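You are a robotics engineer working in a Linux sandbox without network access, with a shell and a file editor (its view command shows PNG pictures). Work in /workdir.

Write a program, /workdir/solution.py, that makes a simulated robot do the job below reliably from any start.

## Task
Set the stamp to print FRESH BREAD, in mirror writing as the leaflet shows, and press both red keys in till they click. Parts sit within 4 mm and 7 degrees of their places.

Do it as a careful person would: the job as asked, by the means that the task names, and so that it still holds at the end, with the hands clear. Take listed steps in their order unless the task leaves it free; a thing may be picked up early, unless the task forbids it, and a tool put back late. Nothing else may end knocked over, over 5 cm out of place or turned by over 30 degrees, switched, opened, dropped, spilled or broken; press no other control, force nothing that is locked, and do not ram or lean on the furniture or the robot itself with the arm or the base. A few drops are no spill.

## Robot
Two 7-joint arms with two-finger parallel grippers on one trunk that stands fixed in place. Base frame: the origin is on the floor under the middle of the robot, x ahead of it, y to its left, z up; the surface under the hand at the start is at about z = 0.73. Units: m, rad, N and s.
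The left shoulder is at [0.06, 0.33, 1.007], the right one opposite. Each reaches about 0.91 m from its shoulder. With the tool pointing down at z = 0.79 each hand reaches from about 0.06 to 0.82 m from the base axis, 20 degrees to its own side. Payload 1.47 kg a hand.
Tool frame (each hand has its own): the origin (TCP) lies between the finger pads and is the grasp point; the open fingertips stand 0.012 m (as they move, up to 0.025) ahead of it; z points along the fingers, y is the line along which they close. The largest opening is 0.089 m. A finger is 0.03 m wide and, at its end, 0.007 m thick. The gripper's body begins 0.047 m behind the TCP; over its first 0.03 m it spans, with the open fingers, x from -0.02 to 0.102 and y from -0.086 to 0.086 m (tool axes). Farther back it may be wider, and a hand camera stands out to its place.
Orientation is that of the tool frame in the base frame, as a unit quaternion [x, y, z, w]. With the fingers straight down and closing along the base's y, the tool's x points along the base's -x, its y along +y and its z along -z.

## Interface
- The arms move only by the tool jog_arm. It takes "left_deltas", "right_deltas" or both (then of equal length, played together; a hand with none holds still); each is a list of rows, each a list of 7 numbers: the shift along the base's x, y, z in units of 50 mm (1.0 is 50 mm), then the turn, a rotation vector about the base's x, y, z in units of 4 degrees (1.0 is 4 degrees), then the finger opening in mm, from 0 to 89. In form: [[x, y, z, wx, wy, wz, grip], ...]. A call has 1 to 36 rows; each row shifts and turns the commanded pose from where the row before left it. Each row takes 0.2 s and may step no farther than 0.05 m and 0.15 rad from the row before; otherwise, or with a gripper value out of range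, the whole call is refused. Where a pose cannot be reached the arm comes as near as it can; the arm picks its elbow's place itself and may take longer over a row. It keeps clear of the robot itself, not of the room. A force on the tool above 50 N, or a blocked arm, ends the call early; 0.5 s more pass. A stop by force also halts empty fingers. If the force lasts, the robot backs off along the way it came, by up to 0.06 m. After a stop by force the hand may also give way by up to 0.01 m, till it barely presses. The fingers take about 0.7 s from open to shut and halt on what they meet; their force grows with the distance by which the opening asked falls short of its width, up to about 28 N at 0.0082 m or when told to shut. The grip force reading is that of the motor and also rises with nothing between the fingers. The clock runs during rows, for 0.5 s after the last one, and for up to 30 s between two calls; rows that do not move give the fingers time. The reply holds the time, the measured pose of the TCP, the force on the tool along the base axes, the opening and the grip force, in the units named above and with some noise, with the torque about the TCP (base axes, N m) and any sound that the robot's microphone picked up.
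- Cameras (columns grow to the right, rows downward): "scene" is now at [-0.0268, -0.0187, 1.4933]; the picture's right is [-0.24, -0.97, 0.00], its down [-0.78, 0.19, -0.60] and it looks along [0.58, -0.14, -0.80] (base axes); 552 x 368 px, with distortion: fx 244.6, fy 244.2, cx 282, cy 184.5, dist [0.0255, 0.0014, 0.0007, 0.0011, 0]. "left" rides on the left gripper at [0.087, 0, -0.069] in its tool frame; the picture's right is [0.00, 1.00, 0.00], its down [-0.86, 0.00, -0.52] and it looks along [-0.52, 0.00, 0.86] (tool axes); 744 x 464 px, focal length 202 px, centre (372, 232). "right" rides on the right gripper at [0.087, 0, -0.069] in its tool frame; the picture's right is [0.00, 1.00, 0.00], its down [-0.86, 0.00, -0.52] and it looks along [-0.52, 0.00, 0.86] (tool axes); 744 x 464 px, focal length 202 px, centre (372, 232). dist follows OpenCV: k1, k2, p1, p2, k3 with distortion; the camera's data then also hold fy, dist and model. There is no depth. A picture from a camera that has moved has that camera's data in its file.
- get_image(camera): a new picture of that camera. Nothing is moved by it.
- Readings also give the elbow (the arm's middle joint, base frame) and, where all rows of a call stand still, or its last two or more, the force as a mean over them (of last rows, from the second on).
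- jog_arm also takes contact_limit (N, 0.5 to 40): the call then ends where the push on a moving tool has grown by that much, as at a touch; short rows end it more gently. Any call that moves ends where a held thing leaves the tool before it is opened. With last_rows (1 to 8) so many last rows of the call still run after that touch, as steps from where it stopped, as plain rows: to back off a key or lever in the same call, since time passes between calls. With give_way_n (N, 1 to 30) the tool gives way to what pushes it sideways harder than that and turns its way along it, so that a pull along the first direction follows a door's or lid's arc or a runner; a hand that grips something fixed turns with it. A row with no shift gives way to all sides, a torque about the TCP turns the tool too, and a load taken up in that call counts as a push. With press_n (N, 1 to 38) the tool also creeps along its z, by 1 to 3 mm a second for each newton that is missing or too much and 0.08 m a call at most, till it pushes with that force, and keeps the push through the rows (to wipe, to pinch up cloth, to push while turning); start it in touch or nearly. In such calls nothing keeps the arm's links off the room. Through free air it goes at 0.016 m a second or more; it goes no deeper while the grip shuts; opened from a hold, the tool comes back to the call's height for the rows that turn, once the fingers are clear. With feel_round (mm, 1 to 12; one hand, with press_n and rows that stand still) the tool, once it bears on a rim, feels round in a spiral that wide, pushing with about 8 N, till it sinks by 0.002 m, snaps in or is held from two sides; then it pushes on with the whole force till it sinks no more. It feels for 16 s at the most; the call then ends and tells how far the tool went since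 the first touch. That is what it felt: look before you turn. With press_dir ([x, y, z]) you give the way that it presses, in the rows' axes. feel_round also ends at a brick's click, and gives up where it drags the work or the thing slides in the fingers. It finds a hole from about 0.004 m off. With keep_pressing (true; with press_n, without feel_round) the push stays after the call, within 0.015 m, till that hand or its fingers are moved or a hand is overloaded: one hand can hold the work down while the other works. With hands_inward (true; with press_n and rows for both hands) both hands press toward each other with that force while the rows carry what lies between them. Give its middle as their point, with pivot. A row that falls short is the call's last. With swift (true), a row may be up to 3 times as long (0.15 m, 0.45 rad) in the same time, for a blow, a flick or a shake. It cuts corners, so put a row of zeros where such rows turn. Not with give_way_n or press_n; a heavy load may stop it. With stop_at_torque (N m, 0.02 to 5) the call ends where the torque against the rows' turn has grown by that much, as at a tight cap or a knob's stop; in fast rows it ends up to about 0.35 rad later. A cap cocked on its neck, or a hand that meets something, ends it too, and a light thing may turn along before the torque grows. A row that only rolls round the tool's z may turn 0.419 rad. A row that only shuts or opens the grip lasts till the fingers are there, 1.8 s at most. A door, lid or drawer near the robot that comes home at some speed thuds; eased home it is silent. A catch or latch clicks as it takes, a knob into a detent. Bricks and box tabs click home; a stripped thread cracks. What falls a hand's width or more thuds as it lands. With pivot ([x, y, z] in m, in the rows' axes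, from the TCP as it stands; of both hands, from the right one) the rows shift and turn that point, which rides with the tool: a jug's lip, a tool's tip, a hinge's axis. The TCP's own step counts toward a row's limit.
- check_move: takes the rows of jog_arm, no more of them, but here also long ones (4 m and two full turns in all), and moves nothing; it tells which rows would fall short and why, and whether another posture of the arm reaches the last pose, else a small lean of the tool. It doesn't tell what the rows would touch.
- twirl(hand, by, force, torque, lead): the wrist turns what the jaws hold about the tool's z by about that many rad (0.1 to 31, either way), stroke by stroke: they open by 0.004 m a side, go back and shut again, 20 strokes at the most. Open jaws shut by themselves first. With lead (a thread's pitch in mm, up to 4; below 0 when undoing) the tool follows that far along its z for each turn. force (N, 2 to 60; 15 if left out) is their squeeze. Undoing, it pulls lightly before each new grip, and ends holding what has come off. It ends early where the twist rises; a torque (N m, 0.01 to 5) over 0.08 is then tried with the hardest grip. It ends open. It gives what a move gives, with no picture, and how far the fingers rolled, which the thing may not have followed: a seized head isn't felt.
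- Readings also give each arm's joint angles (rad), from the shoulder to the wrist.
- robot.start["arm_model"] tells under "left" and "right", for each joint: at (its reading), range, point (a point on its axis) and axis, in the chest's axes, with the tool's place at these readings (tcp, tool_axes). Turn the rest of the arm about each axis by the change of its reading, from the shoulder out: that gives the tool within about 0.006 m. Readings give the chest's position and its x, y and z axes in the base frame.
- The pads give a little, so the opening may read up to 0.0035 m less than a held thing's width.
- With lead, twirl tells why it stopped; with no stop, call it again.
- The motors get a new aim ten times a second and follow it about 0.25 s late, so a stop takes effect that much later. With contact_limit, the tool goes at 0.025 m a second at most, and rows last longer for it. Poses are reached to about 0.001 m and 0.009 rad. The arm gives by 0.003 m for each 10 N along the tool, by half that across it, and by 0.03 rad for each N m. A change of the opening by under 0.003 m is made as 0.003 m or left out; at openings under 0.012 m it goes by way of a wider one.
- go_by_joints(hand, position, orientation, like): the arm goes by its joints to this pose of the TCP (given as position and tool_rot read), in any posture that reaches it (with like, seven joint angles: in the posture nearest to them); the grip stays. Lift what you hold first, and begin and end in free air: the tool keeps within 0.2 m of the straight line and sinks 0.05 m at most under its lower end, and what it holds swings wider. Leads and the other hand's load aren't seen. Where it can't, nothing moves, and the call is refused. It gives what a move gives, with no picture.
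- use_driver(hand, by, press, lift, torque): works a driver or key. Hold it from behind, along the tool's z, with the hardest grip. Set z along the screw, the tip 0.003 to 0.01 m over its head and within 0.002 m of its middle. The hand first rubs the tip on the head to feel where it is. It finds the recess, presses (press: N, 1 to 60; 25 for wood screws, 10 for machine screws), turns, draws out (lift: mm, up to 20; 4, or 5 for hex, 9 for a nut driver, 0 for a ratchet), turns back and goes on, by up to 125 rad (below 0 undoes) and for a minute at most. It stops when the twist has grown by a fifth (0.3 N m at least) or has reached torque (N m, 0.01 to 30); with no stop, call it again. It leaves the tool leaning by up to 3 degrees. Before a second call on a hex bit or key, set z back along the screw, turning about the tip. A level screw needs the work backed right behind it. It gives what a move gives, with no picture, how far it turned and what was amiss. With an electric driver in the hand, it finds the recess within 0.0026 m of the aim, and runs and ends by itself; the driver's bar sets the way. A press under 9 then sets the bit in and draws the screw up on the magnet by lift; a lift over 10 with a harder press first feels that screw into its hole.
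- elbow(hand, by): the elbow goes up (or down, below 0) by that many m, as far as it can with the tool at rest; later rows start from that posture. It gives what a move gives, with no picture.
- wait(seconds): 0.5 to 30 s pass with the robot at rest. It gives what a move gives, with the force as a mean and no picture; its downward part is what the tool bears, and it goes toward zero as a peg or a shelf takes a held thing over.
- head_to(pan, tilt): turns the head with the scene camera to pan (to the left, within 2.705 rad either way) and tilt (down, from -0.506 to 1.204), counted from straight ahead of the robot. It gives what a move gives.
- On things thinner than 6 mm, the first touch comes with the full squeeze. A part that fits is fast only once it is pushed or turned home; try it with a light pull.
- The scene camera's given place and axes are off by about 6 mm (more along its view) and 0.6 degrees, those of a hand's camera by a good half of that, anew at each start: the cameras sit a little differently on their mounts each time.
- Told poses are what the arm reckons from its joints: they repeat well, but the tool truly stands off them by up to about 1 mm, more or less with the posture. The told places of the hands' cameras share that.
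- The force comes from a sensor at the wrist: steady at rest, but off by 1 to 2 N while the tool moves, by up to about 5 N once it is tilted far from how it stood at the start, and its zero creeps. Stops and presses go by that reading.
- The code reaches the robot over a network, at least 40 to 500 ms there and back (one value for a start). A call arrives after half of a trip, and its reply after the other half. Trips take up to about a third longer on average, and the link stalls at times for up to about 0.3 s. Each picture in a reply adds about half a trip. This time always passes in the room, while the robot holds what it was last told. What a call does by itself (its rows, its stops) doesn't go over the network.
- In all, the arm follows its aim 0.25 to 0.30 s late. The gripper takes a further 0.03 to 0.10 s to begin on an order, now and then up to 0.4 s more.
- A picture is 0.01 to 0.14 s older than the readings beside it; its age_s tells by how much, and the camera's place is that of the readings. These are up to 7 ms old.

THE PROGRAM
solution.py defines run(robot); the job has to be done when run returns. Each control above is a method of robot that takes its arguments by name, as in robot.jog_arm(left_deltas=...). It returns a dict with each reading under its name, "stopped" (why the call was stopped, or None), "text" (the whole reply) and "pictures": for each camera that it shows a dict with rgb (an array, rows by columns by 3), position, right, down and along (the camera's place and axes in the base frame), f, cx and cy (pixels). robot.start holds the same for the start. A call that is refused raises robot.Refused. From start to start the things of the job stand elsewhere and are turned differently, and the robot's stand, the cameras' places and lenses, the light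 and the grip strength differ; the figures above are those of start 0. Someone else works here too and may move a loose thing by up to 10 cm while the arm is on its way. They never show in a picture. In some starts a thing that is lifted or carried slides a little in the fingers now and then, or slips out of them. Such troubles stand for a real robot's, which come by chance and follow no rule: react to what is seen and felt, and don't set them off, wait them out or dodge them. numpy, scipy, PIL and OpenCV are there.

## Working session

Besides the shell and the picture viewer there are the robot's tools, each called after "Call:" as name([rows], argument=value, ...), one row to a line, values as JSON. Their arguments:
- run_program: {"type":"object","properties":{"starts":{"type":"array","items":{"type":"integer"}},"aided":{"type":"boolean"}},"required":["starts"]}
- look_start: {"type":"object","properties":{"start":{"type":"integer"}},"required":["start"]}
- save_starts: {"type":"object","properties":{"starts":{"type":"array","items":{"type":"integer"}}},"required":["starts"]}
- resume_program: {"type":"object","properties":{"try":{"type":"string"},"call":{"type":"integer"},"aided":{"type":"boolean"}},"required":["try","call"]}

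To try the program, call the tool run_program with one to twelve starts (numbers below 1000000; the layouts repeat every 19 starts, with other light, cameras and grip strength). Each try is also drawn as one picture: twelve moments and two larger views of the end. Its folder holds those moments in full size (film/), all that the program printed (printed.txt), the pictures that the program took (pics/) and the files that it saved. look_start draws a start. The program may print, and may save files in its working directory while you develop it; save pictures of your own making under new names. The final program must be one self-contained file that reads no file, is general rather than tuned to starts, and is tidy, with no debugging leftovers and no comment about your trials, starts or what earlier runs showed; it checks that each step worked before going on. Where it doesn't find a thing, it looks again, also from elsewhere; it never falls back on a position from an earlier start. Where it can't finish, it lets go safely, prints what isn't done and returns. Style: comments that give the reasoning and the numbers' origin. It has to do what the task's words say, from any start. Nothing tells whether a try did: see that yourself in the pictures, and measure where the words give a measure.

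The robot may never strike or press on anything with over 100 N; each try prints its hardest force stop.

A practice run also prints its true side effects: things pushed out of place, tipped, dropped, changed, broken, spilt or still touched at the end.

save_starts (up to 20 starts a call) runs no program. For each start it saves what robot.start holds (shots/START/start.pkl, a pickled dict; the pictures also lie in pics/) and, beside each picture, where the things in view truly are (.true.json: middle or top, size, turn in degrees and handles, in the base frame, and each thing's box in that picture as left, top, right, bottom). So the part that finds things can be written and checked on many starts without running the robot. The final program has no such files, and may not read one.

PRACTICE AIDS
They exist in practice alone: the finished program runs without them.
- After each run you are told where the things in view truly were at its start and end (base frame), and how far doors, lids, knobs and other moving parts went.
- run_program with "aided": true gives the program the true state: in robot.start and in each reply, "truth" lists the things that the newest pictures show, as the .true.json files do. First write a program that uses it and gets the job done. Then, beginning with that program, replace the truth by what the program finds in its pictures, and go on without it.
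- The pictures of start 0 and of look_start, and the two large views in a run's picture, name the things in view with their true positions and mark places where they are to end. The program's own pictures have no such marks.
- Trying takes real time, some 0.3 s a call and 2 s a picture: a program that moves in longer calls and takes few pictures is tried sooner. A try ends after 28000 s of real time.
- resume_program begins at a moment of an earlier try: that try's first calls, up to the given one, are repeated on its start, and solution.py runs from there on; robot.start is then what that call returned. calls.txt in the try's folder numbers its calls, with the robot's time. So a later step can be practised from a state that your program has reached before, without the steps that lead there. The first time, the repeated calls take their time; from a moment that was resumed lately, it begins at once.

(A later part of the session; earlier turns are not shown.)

```bash
cd /workdir && cat src/d_room.py src/e_plan.py
```

```text
# ---------------------------------------------------------------------------------------------
# What is known of the room
# ---------------------------------------------------------------------------------------------
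HOVER = TABLE + 0.125           # at this height of the TCP, hand and load clear the filled stamp
PARK = np.array([0, -0.55, 0, 2.3, 0, 1.39, 0])     # hand drawn up in front of its own shoulder
FINGER_GAP = 3 * MM             # kept between the fingers and other things


def hover(pose):
    return raised(pose, HOVER - pose[2, 3])


def hand_skin(opening, finger_spacing):
    return np.concatenate([skin(*box, finger_spacing) for box in finger_boxes(opening)]
                          + [skin(*box, 3 * finger_spacing) for box in BODY_BOXES])


class Room:
    """The stamp, the parts and all else that the arms must keep off."""

    def __init__(self):
        self.stamp = None               # its pose when it was last seen
        self.stamp_lost = True          # it wasn't found in the last look for it
        self.parts = []
        self.bare = np.zeros(MAP.shape[:2], bool)       # seen as table
        self.explained = self.bare.copy()               # taken up by the kit, now or earlier
        self.bulky = self.bare.copy()                   # taken up by big things, like the leaflet
        self.open_ground = {}           # for keys and for blocks: where one may be if it tumbles
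        # Until the table has been seen: low things anywhere, tall ones beyond the kit's area.
        self.heights = TABLE + np.where(MAP[..., 0] < 0.78, 0.08, 1)
        # A wall looks like more table, so the hands go no farther sideways than the kit needs.
        self.side_limit = {1: 0.5, -1: 0.5}
        self.skins = {}

    def loose(self, kind=None):
        return [part for part in self.parts if part.slot is None and kind in (None, part.kind)]

    def seated(self):
        return [part for part in self.parts if part.slot is not None]

    def in_slot(self, slot):
        return next((part for part in self.parts if part.slot is slot), None)

    def seat(self, part, slot):
        """Note that a part sits in a slot; seated() lists them in the order of this."""
        part.slot, part.pose, part.rough = slot, self.stamp @ slot, False
        self.parts.append(self.parts.pop(self.parts.index(part)))

    def near_stamp(self, pose):
        return box_distance(pose[:3, 3], self.stamp, STAMP_HALF + (0, 0, 1)) < 0.04

    def boxes(self, *without):
        """Pose and half size of the stamp and of each part."""
        stamp = [] if self.stamp is None else [(raised(self.stamp, STAMP_HALF[2]), STAMP_HALF)]
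        return stamp + [(part.pose, part.half) for part in self.parts if part not in without]

    # -- learning from pictures ----------------------------------------------------------------
    def locate_stamp(self, views):
        """Measure where the stamp is, searching if it has moved.  Returns whether it was seen."""
        pose = None
        if self.stamp is not None:
            pose = fit_stamp(views, self.stamp, self.seated(), self.loose())
        if pose is None and (rough := find_stamp(views, self.heights < TABLE + 0.1)) is not None:
            pose = fit_stamp(views, rough, self.seated(), self.loose(), (4, 4, 2, 2))
        if pose is not None:
            self.stamp = pose
            for part in self.seated():
                part.pose = pose @ part.slot
        self.stamp_lost = pose is None
        return not self.stamp_lost

    def take_stock(self, views, held=None):
        """Bring the loose parts up to date: refine those in view, drop the gone, add the new."""
        in_front = [apply(part.pose, 1.2 * part.corners)
                    for part in self.parts if part is held or part.slot is not None]
        if self.stamp is not None:
            in_front.append(apply(self.stamp, STAMP_BODY))
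        hidden = {view: view.hand | view.covered(in_front) for view in views}
        for part in self.loose():
            clear = [view for view in views if view.steepness(part.pose[:3, 3]) > 0.6
                     and view.shows(apply(part.pose, part.corners), hidden[view]).all()]
            if part is not held and not part.rough and clear and not self.confirm(part, clear):
                self.parts.remove(part)
        # Areas in square millimetres: the ink of one letter, and a key from any side.
        sightings = [(view, point, is_key) for view in views for is_key, points in (
            (False, view.blobs(view.blueness > 0.06, TABLE + 0.026, 80, 600)),
            (True, view.blobs(view.redness > 0.14, TABLE + 0.009, 300, 1600))) for point in points]
        # The steepest look at a thing comes first, as it reads best.
        for view, point, is_key in sorted(sightings, key=lambda seen: -seen[0].steepness(seen[1])):
            if (view.steepness(point) > (0.5 if len(views) > 1 else 0.65)
                    and view.shows(point[None], hidden[view])[0]
                    and self.on_open_table(view, point, is_key) and not self.part_at(point, held)):
                score, part = read_key(views, point) if is_key else read_letter(view, point)
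                # A key's score is a misfit in pixels, a letter's is a likeness.
                is_real = score < 1.7 if is_key else score > 0.85
                if is_real and not self.part_at(part.pose[:3, 3], held):
                    self.parts.append(part)
        self.map_obstacles(held)

    @staticmethod
    def confirm(part, views):
        """Whether a part is still where it was; if so, its pose is refined."""
        if part.kind == 'key':
            outlines = red_outlines(views, part.pose[:3, 3])
            misfit, pose = fit_outline(outlines, part) if outlines else (np.inf, part.pose)
            alike = misfit < (1.0 if len(views) == 1 else 1.7)
        else:
            likeness, pose = fit_letter(views, part.kind, part.pose)
            alike = likeness > 0.75
        if not alike or distance(pose, part.pose) > 6 * MM:
            return False
        part.pose = pose
        return True

    def sits(self, letter, slot, views, most_off, most_turned):
        """Whether the views show that letter in that slot."""
        seat = self.stamp @ slot
        likeness, pose = fit_letter(views, letter, seat)
        return (likeness > 0.8 and distance(pose, seat) < most_off
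                and angle_between(pose, seat) < most_turned)

    def map_open_ground(self, views):
        """Before any part has tumbled, rule out the places of other things in its colours."""
        table = ndimage.distance_transform_edt(self.heights > TABLE) * CELL < 0.015
        for kind in ('block', 'key'):
            votes = Votes(views, kind, self.stamp, self.parts)
            unlike = np.all([votes.around(map_level(TABLE + z)) <= 0
                             for z in (0.01, 0.03, 0.05)], 0)
            clear = ndimage.distance_transform_edt(unlike) * CELL > 0.02
            self.open_ground[kind == 'key'] = self.explained | (table & clear)

    def likeliest_point(self, views, kind):
        return Votes(views, kind, self.stamp, self.parts).peak(self.open_ground[kind == 'key'])

    def add_stray(self, views, kind, point):
        """Add the unknown part that lies near a point, if any; it may have bounced 0.25 m away."""
        votes, ground = Votes(views, kind, self.stamp, self.parts), self.open_ground[kind == 'key']
        near = np.linalg.norm(MAP - point[:2], axis=2) < 0.25
        score, part = read_stray(votes, votes.peak(ground & near))
        # A part covers some 900 square millimetres; a fifth will do, as a channel may hide it.
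        if (score > 180 and map_value(ground, part.pose[:3, 3])
                and (part.lift() < 1 * MM or self.near_stamp(part.pose))):
            self.parts.append(part)
            self.map_obstacles()

    def part_at(self, point, held=None):
        return next((part for part in self.parts if part is not held
                     and np.linalg.norm(part.pose[:2, 3] - point[:2]) < 0.018), None)

    def on_open_table(self, view, point, is_key):
        """Unlike the leaflet's drawings, real parts have table all round and are in free view."""
        ring = point[:2] + np.concatenate([0.03 * BEARINGS, 0.045 * BEARINGS])
        # A block at the leaflet's foot may merge with it in the map; its letter vouches for it.
        sight = np.linspace(point, view.eye, 20)[0 if is_key else 2:]
        return (np.mean(map_value(self.bare | self.explained, ring)) > 0.45 and not np.any(
            map_value(self.bulky, sight) & (sight[:, 2] < map_value(self.heights, sight))))

    def map_obstacles(self, held=None):
        """Guess the height of all that is neither table nor kit."""
        for pose, half in self.boxes(held, *(part for part in self.parts if part.doubtful)):
            # 25 mm round a thing of the kit is its shadow, or is hidden by it.
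            self.explained |= box_distance(map_level(pose[2, 3]), pose, half) < 0.025
            side = 1 if pose[1, 3] > 0 else -1
            self.side_limit[side] = max(self.side_limit[side], abs(pose[1, 3]) + 0.09)
        free = self.bare | self.explained
        free |= np.cumsum(free, 0) == 0                 # the robot's side of the table's edge
        things = ndimage.binary_opening(~free, np.ones((3, 3)))
        bulky = self.bulky = ndimage.binary_opening(things, np.ones((12, 12)))
        # The leaflet leans back by 25 degrees: it rises a little over 2 mm for each millimetre.
        rows = np.arange(len(MAP))[:, None]
        behind = rows - np.maximum.accumulate(np.where(bulky, 0, rows))
        depth = np.maximum(ndimage.distance_transform_edt(bulky), 0.85 * behind) * CELL
        self.heights = TABLE + 0.06 * things + 2.5 * depth

    # -- keeping clear -------------------------------------------------------------------------
    def skin(self, opening, spacing):
        size = (round(opening / MM), spacing)
        if size not in self.skins:
            self.skins[size] = hand_skin(opening, spacing)
        return self.skins[size]

    def hand_fits(self, pose, opening, part, gap):
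        """Whether the hand can be at a pose among the things, and so come straight down to it."""
        points = apply(pose, self.skin(opening, 5 * MM))
        if np.any(points[:, 2] < map_value(self.heights, points)):
            return False
        points = points[points[:, 2] < TABLE + 0.06]
        for box, half in self.boxes(part):
            top = box[2, 3] + np.abs(box[2, :3]) @ half
            low = points[points[:, 2] < top + 0.5 * MM] * (1, 1, 0) + (0, 0, box[2, 3])
            if distance(box, pose) < 0.3 and np.any(box_distance(low, box, half) < gap):
                return False
        return True

    def intrusions(self, arm, joints, other, other_joints, with_hand=True):
        """For rows of joint angles: how far the arm is too low, too far out, too near the other."""
        tool, elbow, wrist = arm.shape(joints)
        bones = bone_points(tool, elbow, wrist)
        # The links are up to 0.13 m thick.
        points = np.hstack([bones[:, :6] + 0.065 * way for way in (*np.eye(3), *-np.eye(3))])
        if with_hand:
            shell = self.skin(arm.opening if arm.held else WIDE, 0.02)
            if arm.held:
                shell = np.vstack([shell, apply(inverse(arm.grasp), arm.held.corners)])
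            shells = shell @ tool[:, :3, :3].transpose(0, 2, 1) + tool[:, None, :3, 3]
            points = np.hstack([points, shells])
        floor = np.maximum(map_value(self.heights, points), TABLE + 0.055) + 0.015
        out = arm.side * points[..., 1] - self.side_limit[arm.side]
        others = bone_points(*other.shape(other_joints[None]))[0]
        apart = np.linalg.norm(bones[:, :, None] - others, axis=-1).min((1, 2))
        # The elbow's housing stands out sideways, so the elbow gets a limit of its own.
        return np.stack([(floor - points[..., 2]).max(1), out.max(1),
                         arm.side * elbow[:, 1] - 0.4, 0.21 - apart], 1).clip(0)


def bone_points(tool, elbow, wrist):
    """Six points along the forearm, then four on to the TCP."""
    return np.concatenate([np.linspace(elbow, wrist, 6, axis=1),
                           np.linspace(wrist, tool[:, :3, 3], 5, axis=1)[:, 1:]], 1)


# ---------------------------------------------------------------------------------------------
# Planning
# ---------------------------------------------------------------------------------------------
OPEN_BY = 10 * MM               # the fingers come down and let go this much wider than a part
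# Leans of the tool about its closing line, best first; above 0 the camera's side goes down, and
# beyond 30 degrees the camera would meet the table.  A flip goes from one extreme to the other.
LEANS = (0, -10, 10, -20, 20, -30, 30, -45, -60)
FLIPS = (-60, 30)
MOST_STOPS = 4                  # off the stamp, two flips, and one to change hands or grasp


def slot_pose(y, index):
    """The place in the stamp's frame of a row's block, counted from the far end, or of its key."""
    if index < 5:
        # Each block has 0.2 mm of play.
        return make_pose((-ROW_END + BLOCK_HALF[0] + 24.2 * MM * index, y, FLOOR + BLOCK_HALF[2]))
    return make_pose((ROW_END - KEY_HALF[0] - 0.4 * MM, y, FLOOR + KEY_HALF[2]))


def finger_pose(turn, lean, width, limits):
    """The tool's pose in a part's frame, leaning from the z of a frame and closing along its y.

    Each of the two limits is (direction, level): the fingertips' edge keeps just above that level.
    """
    axes = (turn @ turned('y', 180 - lean))[:3, :3]
    directions = [direction for direction, _ in limits] + [axes[:, 1]]
    levels = [level + FINGER_HALF_WIDTH * abs(axes[:, 0] @ way) for way, level in limits] + [0]
    return make_pose(np.linalg.solve(directions, levels) - fingertip(width) * axes[:, 2], axes)


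def fingertip_corners(part, grasp):
    """The two ends of the fingertips' edge, in the frame of the part that they hold."""
    tip = fingertip(part.width(grasp))
    return apply(grasp, [(-FINGER_HALF_WIDTH, 0, tip), (FINGER_HALF_WIDTH, 0, tip)])


def pick_opening(part, grasp):
    """A part that has tumbled may lean on something, and then it stands wider."""
    return part.width(grasp) + OPEN_BY * (2 if part.rough else 1)


def slot_grasps(part):
    """Grasps of an upright part that leave the fingers above the rails and off its neighbour."""
    for lean, back in itertools.product(LEANS[:5], (0, 4 * MM)):
        for turn in (np.eye(4), turned('z', 180)):
            # The key goes in last, right beside a block, and its fingers overhang the red wall.
            edge = -part.half[0] + (2 if part.kind == 'key' else 3) * MM + back
            limits = [(np.array([0, 0, 1]), RAIL - FLOOR + 1.5 * MM - part.half[2]),
                      (np.array([1, 0, 0]), edge)]
            yield abs(lean) / 10 + 100 * back, finger_pose(turn, lean, 2 * part.half[1], limits)


def table_grasps(part, pose):
    """Grasps to set a part down again, either as it rests or flipped by a quarter turn."""
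    half_height = np.abs(pose[2, :3]) @ part.half
    levels, leans, shifts, flips = [2.5 * MM - half_height], LEANS, (0, 7, -7), FLIPS
    if pose[2, 3] - half_height > TABLE + 5 * MM:
        # On top of something, a leaning hand would wedge, and the rails may be in the way.
        levels += [level for level in (TABLE + RAIL + 2 * MM - pose[2, 3], -3 * MM, 3 * MM)
                   if levels[0] < level < half_height]
        leans, shifts, flips = LEANS[:5], (0, 7, -7, 13, -13), ()
    for turn, level in itertools.product(BOX_TURNS, levels):
        ahead, closing, up = turn[:3, :3].T
        if pose[2, :3] @ up < 0.9:
            continue
        width, cost = 2 * np.abs(closing) @ part.half, 200 * (level - levels[0])
        for lean, shift in itertools.product(leans, shifts):
            # With a lean, the fingertips' lower corner comes toward the middle, to keep the hold.
            angle = np.radians(lean)
            edge = (shift + 6 * np.sin(angle)) * MM - FINGER_HALF_WIDTH * np.cos(angle)
            yield (cost + abs(lean) / 10 + abs(shift) / 5,
                   finger_pose(turn, lean, width, [(up, level), (ahead, edge)]))
        for lean in flips:
            next_up = np.sign(lean) * -ahead
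            yield (2 + (lean > 0), finger_pose(turn, lean, width, [
                (up, level), (next_up, 2.5 * MM - np.abs(next_up) @ part.half)]))


def in_steps(start, goal, longest):
    """Evenly spaced postures after the start, up to the goal."""
    return np.linspace(start, goal, 2 + int(np.max(np.abs(goal - start) / longest)))[1:]


class Planner:
    """Chooses hands, grasps, places to set a part down, and the arms' ways."""

    def __init__(self, room, arms):
        self.room, self.arms = room, arms
        self.failed = []                # (arm, tool pose) that didn't work and aren't tried again
        self.spots, self.known = [], {}
        self.random = np.random.default_rng(0)

    def other(self, arm):
        return self.arms[1 - self.arms.index(arm)]

    def arms_for(self, point):
        """The nearer arm first; one that is already out gets a head start."""
        return sorted(self.arms, key=lambda arm: np.linalg.norm(point - arm.shoulder)
                      - 0.1 * (np.abs(arm.joints - PARK).max() > 0.1))

    def free_postures(self, arm, pose, with_hand=True):
        """The postures for a pose that keep clear, the most natural one first."""
        joints = arm.postures(pose)
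        if len(joints):
            depths = self.room.intrusions(arm, joints, self.other(arm), PARK, with_hand)
            joints = joints[~depths.any(1)]
        # Little roll in the upper arm keeps the elbow up; after that, a short way counts.
        strain = joints ** 2 @ (0.1, 0, 1, 0, 0.3, 0, 0)
        return joints[np.argsort(strain + 0.02 * np.sum((joints - arm.joints) ** 2, 1))]

    def approach(self, arm, pose, opening, part, gap=FINGER_GAP):
        """The posture from which the hand can go straight down to a pose, or None."""
        if any(arm is tried and distance(pose, at) < 3 * MM and angle_between(pose, at) < 5
               for tried, at in self.failed) or not self.room.hand_fits(pose, opening, part, gap):
            return None
        low = self.free_postures(arm, pose, with_hand=False)
        if not len(low):
            return None
        return next((joints for joints in self.free_postures(arm, hover(pose))
                     if np.abs(low - joints).max(1).min() < 0.45), None)

    def start_search(self, part, slot):
        """Choose some roomy spots within easy reach of a hand, well apart from each other."""
        self.known = {}
        grid = np.array(list(itertools.product(np.arange(0.38, 0.69, 0.02),
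                                               np.arange(-0.32, 0.33, 0.02), [TABLE + 0.012])))
        room = map_value(ndimage.distance_transform_edt(
            (self.room.bare | self.room.explained) & (self.room.heights <= TABLE)) * CELL, grid)
        for box, half in self.room.boxes(part):
            room = np.minimum(room, box_distance(grid, box, half))
        way = sum(np.linalg.norm(grid - pose[:3, 3], axis=1)
                  for pose in (part.pose, self.room.stamp @ slot))
        merit = np.minimum(room, 0.08) - 0.05 * way - 0.2 * np.abs(grid[:, 0] - 0.5)
        self.spots = []
        for i in np.argsort(-merit):
            if room[i] > 0.04 and all(np.linalg.norm(grid[i] - spot) > 0.1 for spot in self.spots):
                self.spots.append(grid[i])
        del self.spots[5:]

    def pick(self, part, slot, most):
        """(arm, grasp, posture) that gets a part to its slot with the fewest stops, or None."""
        self.start_search(part, slot)
        for stops in range(int(part.rough), most + 1):
            if choice := self.pick_within(part, part.pose, slot, stops):
                return choice

    def place(self, arm, slot, fewest=0):
        """(the held part's next pose, posture, whether that is its slot), or None."""
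        self.start_search(arm.held, slot)
        for stops in range(fewest, MOST_STOPS + 1):
            if choice := self.place_within(arm.held, arm, arm.grasp, slot, stops):
                return (*choice, stops == 0)

    def pick_within(self, part, pose, slot, stops):
        """A way to take a part from that pose so that so many stops on the table will do."""
        # Each quarter turn that the part is from upright takes a stop.
        if round(1 - pose[2, 2]) > stops:
            return None
        grasps = table_grasps(part, pose) if stops else slot_grasps(part)
        options = [(cost + 0.5 * rank, arm, grasp) for cost, grasp in grasps
                   for rank, arm in enumerate(self.arms_for(pose[:3, 3]))]
        for _, arm, grasp in sorted(options, key=lambda option: option[0]):
            if stops and not self.next_ups(part, grasp, stops):
                continue
            joints = self.approach(arm, pose @ grasp, pick_opening(part, grasp), part)
            # The closing fingers must not catch a neighbour either.
            if (joints is not None
                    and self.room.hand_fits(pose @ grasp, part.width(grasp), part, 1 * MM)
                    and self.place_within(part, arm, grasp, slot, stops)):
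                return arm, grasp, joints

    def place_within(self, part, arm, grasp, slot, stops):
        """(pose, posture) to put a held part so that so many stops, this one included, will do."""
        opening = part.width(grasp) + OPEN_BY
        if stops == 0:
            seat = self.room.stamp @ slot
            if not self.suits_slot(part, grasp):
                return None
            joints = self.approach(arm, seat @ grasp, opening, part, gap=1 * MM)
            return None if joints is None else (seat, joints)
        for index, spot in enumerate(self.spots):
            for up, yaw in itertools.product(self.next_ups(part, grasp, stops), range(0, 360, 30)):
                state, rest = (index, up, yaw, stops), part.resting(spot, UPS[up], yaw)
                if self.known.get(state, True):
                    joints = self.approach(arm, rest @ grasp, opening, part, gap=3 * FINGER_GAP)
                    if joints is not None:
                        if state not in self.known:
                            self.known[state] = bool(self.pick_within(part, rest, slot, stops - 1))
                        if self.known[state]:
                            return rest, joints

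    @staticmethod
    def suits_slot(part, grasp):
        """Held across its length, about upright, and with the fingertips short of the rails."""
        tips = fingertip_corners(part, grasp)
        return (abs(grasp[1, 1]) > 0.9 and grasp[2, 2] < -0.9
                and tips[:, 2].min() + part.half[2] > RAIL - FLOOR - 1 * MM)

    @staticmethod
    def next_ups(part, grasp, stops):
        """Which UPS a part so held can be set down with, if so many stops are to do."""
        tips = fingertip_corners(part, grasp)
        # The tool has to point downward, with the camera and the fingertips off the table.
        return [index for index, up in enumerate(turn[:3, 2] for turn in UPS)
                if round(1 - up[2]) < stops and grasp[:3, 2] @ up < -0.35
                and grasp[:3, 0] @ up > -0.6 and (tips @ up).min() > -np.abs(up) @ part.half]

    def press(self, key):
        """(arm, tool pose in the key's frame, posture) to set the shut fingertips on a key."""
        for lean, edge, yaw in itertools.product(LEANS[:5], (0, 1, -1), (90, 270, 0, 180)):
            # The tips are 30 mm wide and the block beside the key stands higher than the key,
            # so they press a little toward the red wall, and with their lower corner if they lean.
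            if lean == 0 or edge == np.sign(lean):
                aside = edge * (FINGER_HALF_WIDTH - 6 * MM * (lean == 0))
                touch = (make_pose((2.5 * MM, 0, key.half[2])) @ turned('z', yaw)
                         @ turned('y', 180 - lean) @ make_pose((-aside, 0, -fingertip(0))))
                for arm in self.arms_for(key.pose[:3, 3]):
                    joints = self.approach(arm, key.pose @ touch, 0, key, gap=1.5 * MM)
                    if joints is not None:
                        return arm, touch, joints

    def lookout(self, point, directions):
        """(arm, posture) that aims a camera at a point from the first direction in reach."""
        for direction in directions:
            turn = Rotation.align_vectors([-direction], [(0, 0, 1)])[0].as_matrix()
            # From 0.24 m a letter still reads well, and the fingers stay above the kit.
            eye = make_pose(point + 0.24 * direction, turn)
            poses = [eye @ turned('z', roll) @ inverse(NOMINAL_MOUNT) for roll in range(0, 360, 30)]
            for pose, arm in itertools.product(sorted(poses, key=lambda pose: pose[2, 2]),
                                               self.arms_for(point)):
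                if len(joints := self.free_postures(arm, pose)):
                    return arm, joints[0]

    def route(self, arm, goal, first_try=0):
        """Postures on the way to a goal: straight in the joints, or bowed till it is clear."""
        other, start = self.other(arm), arm.joints
        # An arm that starts out too near something may stay as near.
        allowed = self.room.intrusions(arm, np.array([start, goal]), other, other.joints).max(0)
        for attempt in range(first_try, 300):
            # Drawing the shoulder back lifts the hand; if that won't do, chance has to help.
            bow = np.array([0, -0.1 * min(attempt, 3), 0, 0, 0, 0, 0])
            if attempt > 3:
                bow += self.random.normal(0, 0.1 + 0.002 * attempt, 7)
            bends = [(start + (goal - start) * share + bow).clip(JOINT_LOW, JOINT_HIGH)
                     for share in (0.2, 0.8) if attempt]
            legs = list(itertools.pairwise([start, *bends, goal]))
            way = np.vstack([[start], *(in_steps(a, b, 0.06) for a, b in legs)])
            if np.all(self.room.intrusions(arm, way, other, other.joints) <= allowed + 2 * MM):
                # go_by_joints refuses wide swings, so only the tool's roll may take over 1 rad.
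                return [joints for a, b in legs for joints in in_steps(a, b, (1,) * 6 + (3.3,))]
```

```bash
cd /workdir && cat src/f_job.py
```

```text
# ---------------------------------------------------------------------------------------------
# The job
# ---------------------------------------------------------------------------------------------
TOUCH = 4                       # N: twice the wrist sensor's error in motion
NUDGE = 10                      # N: enough to make a part slide down a rail's chamfer
GIVE = 0.6 * MM                 # how far the hand gives for each newton when it presses down
SLIDE = 11 * MM                 # a part that has slid down the pads touches up to this much early
HARDEST_PRESS = 35              # N: push fits take up to 30 N
# Where each camera looks straight down from (x, y to its own side), and the tool's yaw there.
# The fingers hide a part of each picture, so the nearest one is taken the other way round.
SURVEY = ((0.72, 0.22, 180), (0.52, 0.16, 180), (0.44, 0.30, 0))
SURVEY_HEIGHT = TABLE + 0.25
SURVEY_SHIFTS = ((-0.03, 0.09), (-0.02, -0.08), (0, 0))     # for further looks: more than a finger
MOST_TRIES = 25                 # for one part: enough for several drops, each with all its stops


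class Stuck(Exception):
    """The job can't go on."""


def sight_lines(bearings, tilt):
    """Directions toward a camera that is tilted away from straight above to these bearings."""
    return [(turned('z', bearing) @ turned('y', tilt))[:3, 2] for bearing in bearings]


# From straight above if possible, else from the robot's side.
FROM_ABOVE = sight_lines([0], 0) + sight_lines([180], 20) + sight_lines([180, 135, 225], 35)


class Job:
    def __init__(self, robot):
        self.arms = [Arm(robot, hand) for hand in HANDS]
        self.room = Room()
        self.planner = Planner(self.room, self.arms)
        # Each row is filled from its closed end and then locked, as on the leaflet.
        self.steps = [(word, kind, slot_pose(y, index)) for word, y in ROWS
                      for index, kind in enumerate([*reversed(word), 'key'])]
        self.jostled = False            # something has happened at the stamp that needs a check

    def open_steps(self):
        return [(word, kind, slot) for word, kind, slot in self.steps
                if not (part := self.room.in_slot(slot)) or (kind == 'key' and not part.locked)]

    def run(self):
        self.survey()
        if not all(arm.camera.trusted for arm in self.arms):
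            self.survey(SURVEY_SHIFTS[0])
        tries = collections.Counter()
        while steps := self.open_steps():
            word, kind, slot = steps[0]
            tries[word, kind] += 1
            if tries[word, kind] > MOST_TRIES:
                raise Stuck(f'the {kind} could not be brought home')
            if self.room.stamp_lost or not (self.room.in_slot(slot) or self.room.loose(kind)):
                self.find(kind)
            elif self.jostled and not any(part.rough for part in self.room.parts):
                self.review()
            elif key := self.room.in_slot(slot):
                self.press(key)
            else:
                self.move(kind, slot)
        for part in self.inspect():
            print(f'The {part.kind} does not seem to sit right.')

    # -- moving --------------------------------------------------------------------------------
    def travel(self, arm, goal):
        """Go to a posture through free air, with the other arm out of the way."""
        if goal is not PARK:
            self.travel(self.planner.other(arm), PARK)
        for attempt in range(12):
            if np.abs(arm.joints - goal).max() < 0.05:
                return
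            route = self.planner.route(arm, goal, first_try=2 * attempt)
            if route and all(arm.swing_to(joints) for joints in route):
                arm.settle()
                return
        raise Stuck(f'the {arm.hand} arm found no way')

    @staticmethod
    def rise(arm):
        """Go straight up to the hover height; a press leaves the arm's aim low, hence twice."""
        for _ in range(2):
            if arm.pose[2, 3] < HOVER - 3 * MM:
                arm.jog(hover(arm.pose))

    @staticmethod
    def lower(arm, pose, grip=None, limit=TOUCH):
        """Line up above a pose and feel down to it.  Returns how far above it the tool stopped."""
        arm.jog(raised(pose, arm.pose[2, 3] - pose[2, 3]), grip)
        arm.jog(pose, contact_limit=limit)
        return arm.pose[2, 3] - pose[2, 3]

    def let_go(self, arm):
        if arm.held:
            arm.held = None
            arm.set_grip(arm.hold + OPEN_BY)
        self.rise(arm)

    # -- looking -------------------------------------------------------------------------------
    @staticmethod
    def look(arm):
        if not arm.held and arm.grip != WIDE:
            arm.set_grip(WIDE)
        return View(arm.camera, *arm.snapshot())

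    def look_at(self, point, directions=FROM_ABOVE):
        """A list with one view of a point, or an empty one if no camera gets there."""
        if not (choice := self.planner.lookout(point, directions)):
            return []
        self.travel(*choice)
        return [self.look(choice[0])]

    def survey(self, shift=(0, 0)):
        """Look all over the table, calibrate the cameras if need be, and take stock."""
        views = []
        for arm in sorted(self.arms, key=lambda arm: -arm.side * arm.pose[1, 3]):
            self.travel(arm, PARK)
            arm.set_grip(WIDE)
        for arm in self.arms:
            shots = []
            for x, y, yaw in SURVEY:
                eye = make_pose((x + shift[0], (y + shift[1]) * arm.side, SURVEY_HEIGHT))
                pose = eye @ turned('z', yaw + 90) @ turned('x', 180) @ inverse(NOMINAL_MOUNT)
                if len(joints := self.planner.free_postures(arm, pose)):
                    self.travel(arm, joints[0])
                    shots.append(arm.snapshot())
            if shots and not (arm.camera and arm.camera.trusted):
                arm.camera = Camera([picture for picture, _, _ in shots])
            views += [View(arm.camera, *shot) for shot in shots]
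        for view in views:
            self.room.bare |= bare_table(view)
        self.room.locate_stamp(views)
        self.room.map_obstacles()
        self.room.take_stock(views)
        if not self.room.open_ground and not self.room.stamp_lost:
            self.room.map_open_ground(views)
        return views

    def find(self, kind):
        """Look all over the table for the stamp and a part of that kind, from changing places."""
        for shift in SURVEY_SHIFTS:
            views = self.survey(shift)
            if not self.room.stamp_lost and not self.room.loose(kind):
                self.search(kind, self.room.likeliest_point(views, kind))
            if not self.room.stamp_lost and self.room.loose(kind):
                return
        raise Stuck('the stamp was not found' if self.room.stamp_lost else f'no {kind} was found')

    def search(self, kind, point):
        """Look at a point from all round for a part that may lie any way up, even on the stamp."""
        point = np.array([*point[:2], TABLE + 0.03])
        views = self.look_at(point)
        for bearing in (0, 90, 180, 270):
            views += self.look_at(point, sight_lines(bearing + np.array([0, 30, -30]), 40))
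        if len(views) > 1:
            self.room.locate_stamp(views)
            self.room.take_stock(views)
            self.room.add_stray(views, kind, point)

    def settle_doubt(self, key):
        """Look along a key from both ends, or as near to that as the arms get, and read it anew."""
        middle, views = key.pose[:3, 3], []
        length = np.degrees(np.arctan2(key.pose[1, 1], key.pose[0, 1]))
        for end in (length, length + 180):
            views += self.look_at(middle, sight_lines(end + np.array([0, 25, -25, 50, -50]), 40))
        misfit, seen = read_key(views, middle)
        if misfit < 1.2:
            key.pose, key.doubtful = seen.pose, False
        else:
            self.room.parts.remove(key)
        self.room.map_obstacles()

    def inspect(self):
        """Read the stamp from a little aside.  Returns the blocks that don't sit right."""
        views = self.look_at(apply(self.room.stamp, (0, 0, RAIL)),
                             sight_lines([180, 135, 225], 20) + FROM_ABOVE)
        if not views:
            raise Stuck('no camera gets a look at the stamp')
        self.room.locate_stamp(views)
        blocks = [part for part in self.room.seated() if part.kind != 'key']
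        # The limits are the task's.
        return [part for part in blocks
                if not self.room.sits(part.kind, part.slot, views, 4 * MM, 7)]

    def review(self):
        """A tumbling part may have unseated the last block set; if so, that is set again."""
        self.jostled = False
        for part in self.inspect():
            if part is self.room.seated()[-1]:
                self.room.parts.remove(part)
                self.search(part.kind, part.pose[:3, 3])

    # -- handling ------------------------------------------------------------------------------
    def move(self, kind, slot):
        """Take a part of that kind one move nearer to its slot, and see where it has ended up."""
        # One that has tumbled may be in the way, so it goes first.
        parts = [part for part in self.room.loose(kind) if part.rough] or self.room.loose(kind)
        if doubtful := [part for part in parts if part.doubtful]:
            self.settle_doubt(doubtful[0])
            return
        part, arm, grasp, joints = self.choose(parts, slot)
        self.travel(arm, joints)
        if not self.check_pick(part, arm, grasp):
            return
        clicks, count = arm.clicks, len(self.room.loose(kind))
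        try:
            if self.pick_up(part, arm, grasp):
                self.deliver(arm, slot)
            lost = part.rough
        except Dropped:
            lost = True
        self.let_go(arm)
        view = self.look(arm)
        if part.slot is not None or (lost and self.room.near_stamp(part.pose)):
            self.room.locate_stamp([view])
            if kind == 'key':
                # A key's test is its click, which comes with the press if it hasn't yet.
                part.locked = arm.clicks > clicks
                is_in = part.locked or not lost
            else:
                # Well inside the task's limits, so that the row's errors don't add up.
                is_in = self.room.sits(kind, slot, [view], 2.5 * MM, 5)
            if is_in:
                self.room.seat(part, slot)
                return
            lost = self.jostled = True
        if lost:
            self.room.parts.remove(part)
        self.room.take_stock([view])
        if len(self.room.loose(kind)) < count:
            self.search(kind, part.pose[:3, 3])

    def choose(self, parts, slot):
        """The part that takes the fewest stops, and how to pick it up."""
        parts = sorted(parts, key=lambda part: distance(part.pose, self.room.stamp))
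        for most, part in itertools.product((0, 1, MOST_STOPS), parts):
            if choice := self.planner.pick(part, slot, most):
                return (part, *choice)
        # It is boxed in: fingers that come down askew may fit, and will turn it as they shut.
        part, pose = parts[0], parts[0].pose
        for yaw in (15, -15, 30, -30, 45):
            part.pose, part.rough = nudged(pose, (0, 0, 0, 0, 0, yaw)), True
            if choice := self.planner.pick(part, slot, MOST_STOPS):
                return (part, *choice)
        raise Stuck(f'no hand can get at the {parts[0].kind}')

    def check_pick(self, part, arm, grasp):
        """From above a part: whether it is still there as expected, and in the clear."""
        view = self.look(arm)
        self.room.take_stock([view])
        if part not in self.room.parts:
            return False
        if part.kind != 'key' and not part.rough:
            # This is the closest look so far, so it has the last word on the letter.
            likeness, seen = read_letter(view, apply(part.pose, ink_middle(part.kind)))
            if seen.kind == part.kind == 'H':
                # Its two ways up differ too little for the fit to tell.
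                inverted = abs(grasp[1, 1]) > 0.9 and crossbar_offset(view, part.pose) < -0.03 * MM
                seen.pose = part.pose @ turned('z', 180 * inverted)
            misread = seen.kind != part.kind or angle_between(seen.pose, part.pose) > 20
            if misread and likeness > 0.8:
                part.kind, part.pose = seen.kind, seen.pose
                return False
        return self.room.hand_fits(part.pose @ grasp, pick_opening(part, grasp), part, 1 * MM)

    def pick_up(self, part, arm, grasp):
        """Returns whether the part is in the hand."""
        pose, opening = part.pose @ grasp, pick_opening(part, grasp)
        early = self.lower(arm, pose, opening)
        # A tumbled part may lie aslant: the hand then feels its way, and takes what width it gets.
        if early < (6 if part.rough else 2.5) * MM:
            arm.set_grip(0, **{'give_way_n': NUDGE} if part.rough else {})
            # The pads give, so the opening may read up to 3.5 mm less than the part's width.
            if abs(arm.opening + 1 * MM - part.width(grasp)) < (13 if part.rough else 3) * MM:
                arm.held, arm.grasp = part, inverse(part.pose) @ raised(pose, early)
                arm.hold = min(arm.opening, part.width(grasp))
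                self.rise(arm)
                return True
            arm.set_grip(opening)
        self.planner.failed.append((arm, pose))
        return False

    def deliver(self, arm, slot):
        """Lower the held part into its slot, or else onto the table."""
        part, misses = arm.held, 0
        for _ in range(8):
            to_table = part.rough or misses > 1 or self.room.stamp_lost
            if not (choice := self.planner.place(arm, slot, fewest=int(to_table))):
                break
            rest, joints, is_slot = choice
            self.travel(arm, joints)
            view = self.look(arm)
            if is_slot and not self.room.locate_stamp([view]):
                continue
            self.room.take_stock([view], part)
            pose = (self.room.stamp @ slot if is_slot else rest) @ arm.grasp
            if (distance(hover(pose), arm.pose) > 0.02
                    or not self.room.hand_fits(pose, arm.hold + OPEN_BY, part, 0.2 * MM)):
                continue
            if is_slot:
                if self.insert(arm, slot):
                    return
                misses += 1
            elif self.lower(arm, raised(pose, -0.5 * MM)) < SLIDE:
                part.pose = rest
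                return
            else:
                self.planner.failed.append((arm, pose))
            self.rise(arm)
        raise Stuck(f'the {part.kind} could not be put down')

    def insert(self, arm, slot):
        """Lower the held part into its channel.  Returns whether it went in."""
        part, seat = arm.held, self.room.stamp @ slot
        # A block goes down short of its neighbour and then slides up to it.  The chamfers catch
        # it about 1.5 mm either way; if it misses them, it stops on a rail, 12 mm early.
        for short, aside in np.array([(5, 0), (10, 1.5), (14, -1.5)]) * MM:
            short *= part.kind != 'key'
            pose = seat @ make_pose((short, aside, 0)) @ arm.grasp
            if self.lower(arm, pose, limit=NUDGE) < SLIDE:
                if short:
                    # It has to be off the floor for that, or it would drag the stamp along.
                    arm.jog(raised(arm.pose, 1.5 * MM + arm.force[2].clip(0) * GIVE))
                    arm.jog(make_pose(-(short + 0.3 * MM) * seat[:3, 0]) @ arm.pose)
                part.slot = slot
                return True
            arm.jog(raised(arm.pose, 8 * MM))
        return False

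    def press(self, key):
        """Press a key with the shut fingertips, harder and harder till it clicks."""
        if not (choice := self.planner.press(key)):
            raise Stuck('no hand can press the key')
        arm, touch, joints = choice
        self.travel(arm, joints)
        seen = self.room.locate_stamp([self.look(arm)])
        pose = key.pose @ touch
        if not seen or distance(hover(pose), arm.pose) > 0.02:
            return
        arm.set_grip(0)
        idle, clicks = arm.force[2], arm.clicks
        if self.lower(arm, pose) < SLIDE:
            # Each of these steps adds some 3 N.
            for _ in range(20):
                if arm.clicks > clicks or arm.force[2] - idle > HARDEST_PRESS:
                    break
                arm.play([[0, 0, -2 * MM / 0.05, 0, 0, 0, 0]] + [[0] * 7] * 2)
        is_down = abs(arm.pose[2, 3] - pose[2, 3]) < 2.5 * MM
        self.rise(arm)
        key.locked = arm.clicks > clicks
        if key.locked:
            return
        self.planner.failed.append((arm, pose))
        if is_down:
            # It may be locked all the same, so it must not be pulled at.
            print('A key is all the way down, but no click was heard.')
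            key.locked = True
        else:
            self.room.parts.remove(key)
            self.search('key', key.pose[:3, 3])

    def withdraw(self):
        """Set down whatever is still in a hand, right where it is, and draw the arms back."""
        for arm in self.arms:
            with contextlib.suppress(Dropped):
                if arm.held:
                    self.lower(arm, raised(arm.pose, -arm.held.lift()))
            self.let_go(arm)
        for arm in self.arms:
            with contextlib.suppress(Stuck):
                self.travel(arm, PARK)


def run(robot):
    job = Job(robot)
    try:
        job.run()
    except (Stuck, robot.Refused) as reason:
        left = ', '.join(f'the {kind} of {word}' for word, kind, _ in job.open_steps())
        print(f'Stopped: {reason}.  Not done: {left or "the last check"}.')
    finally:
        job.withdraw()
```

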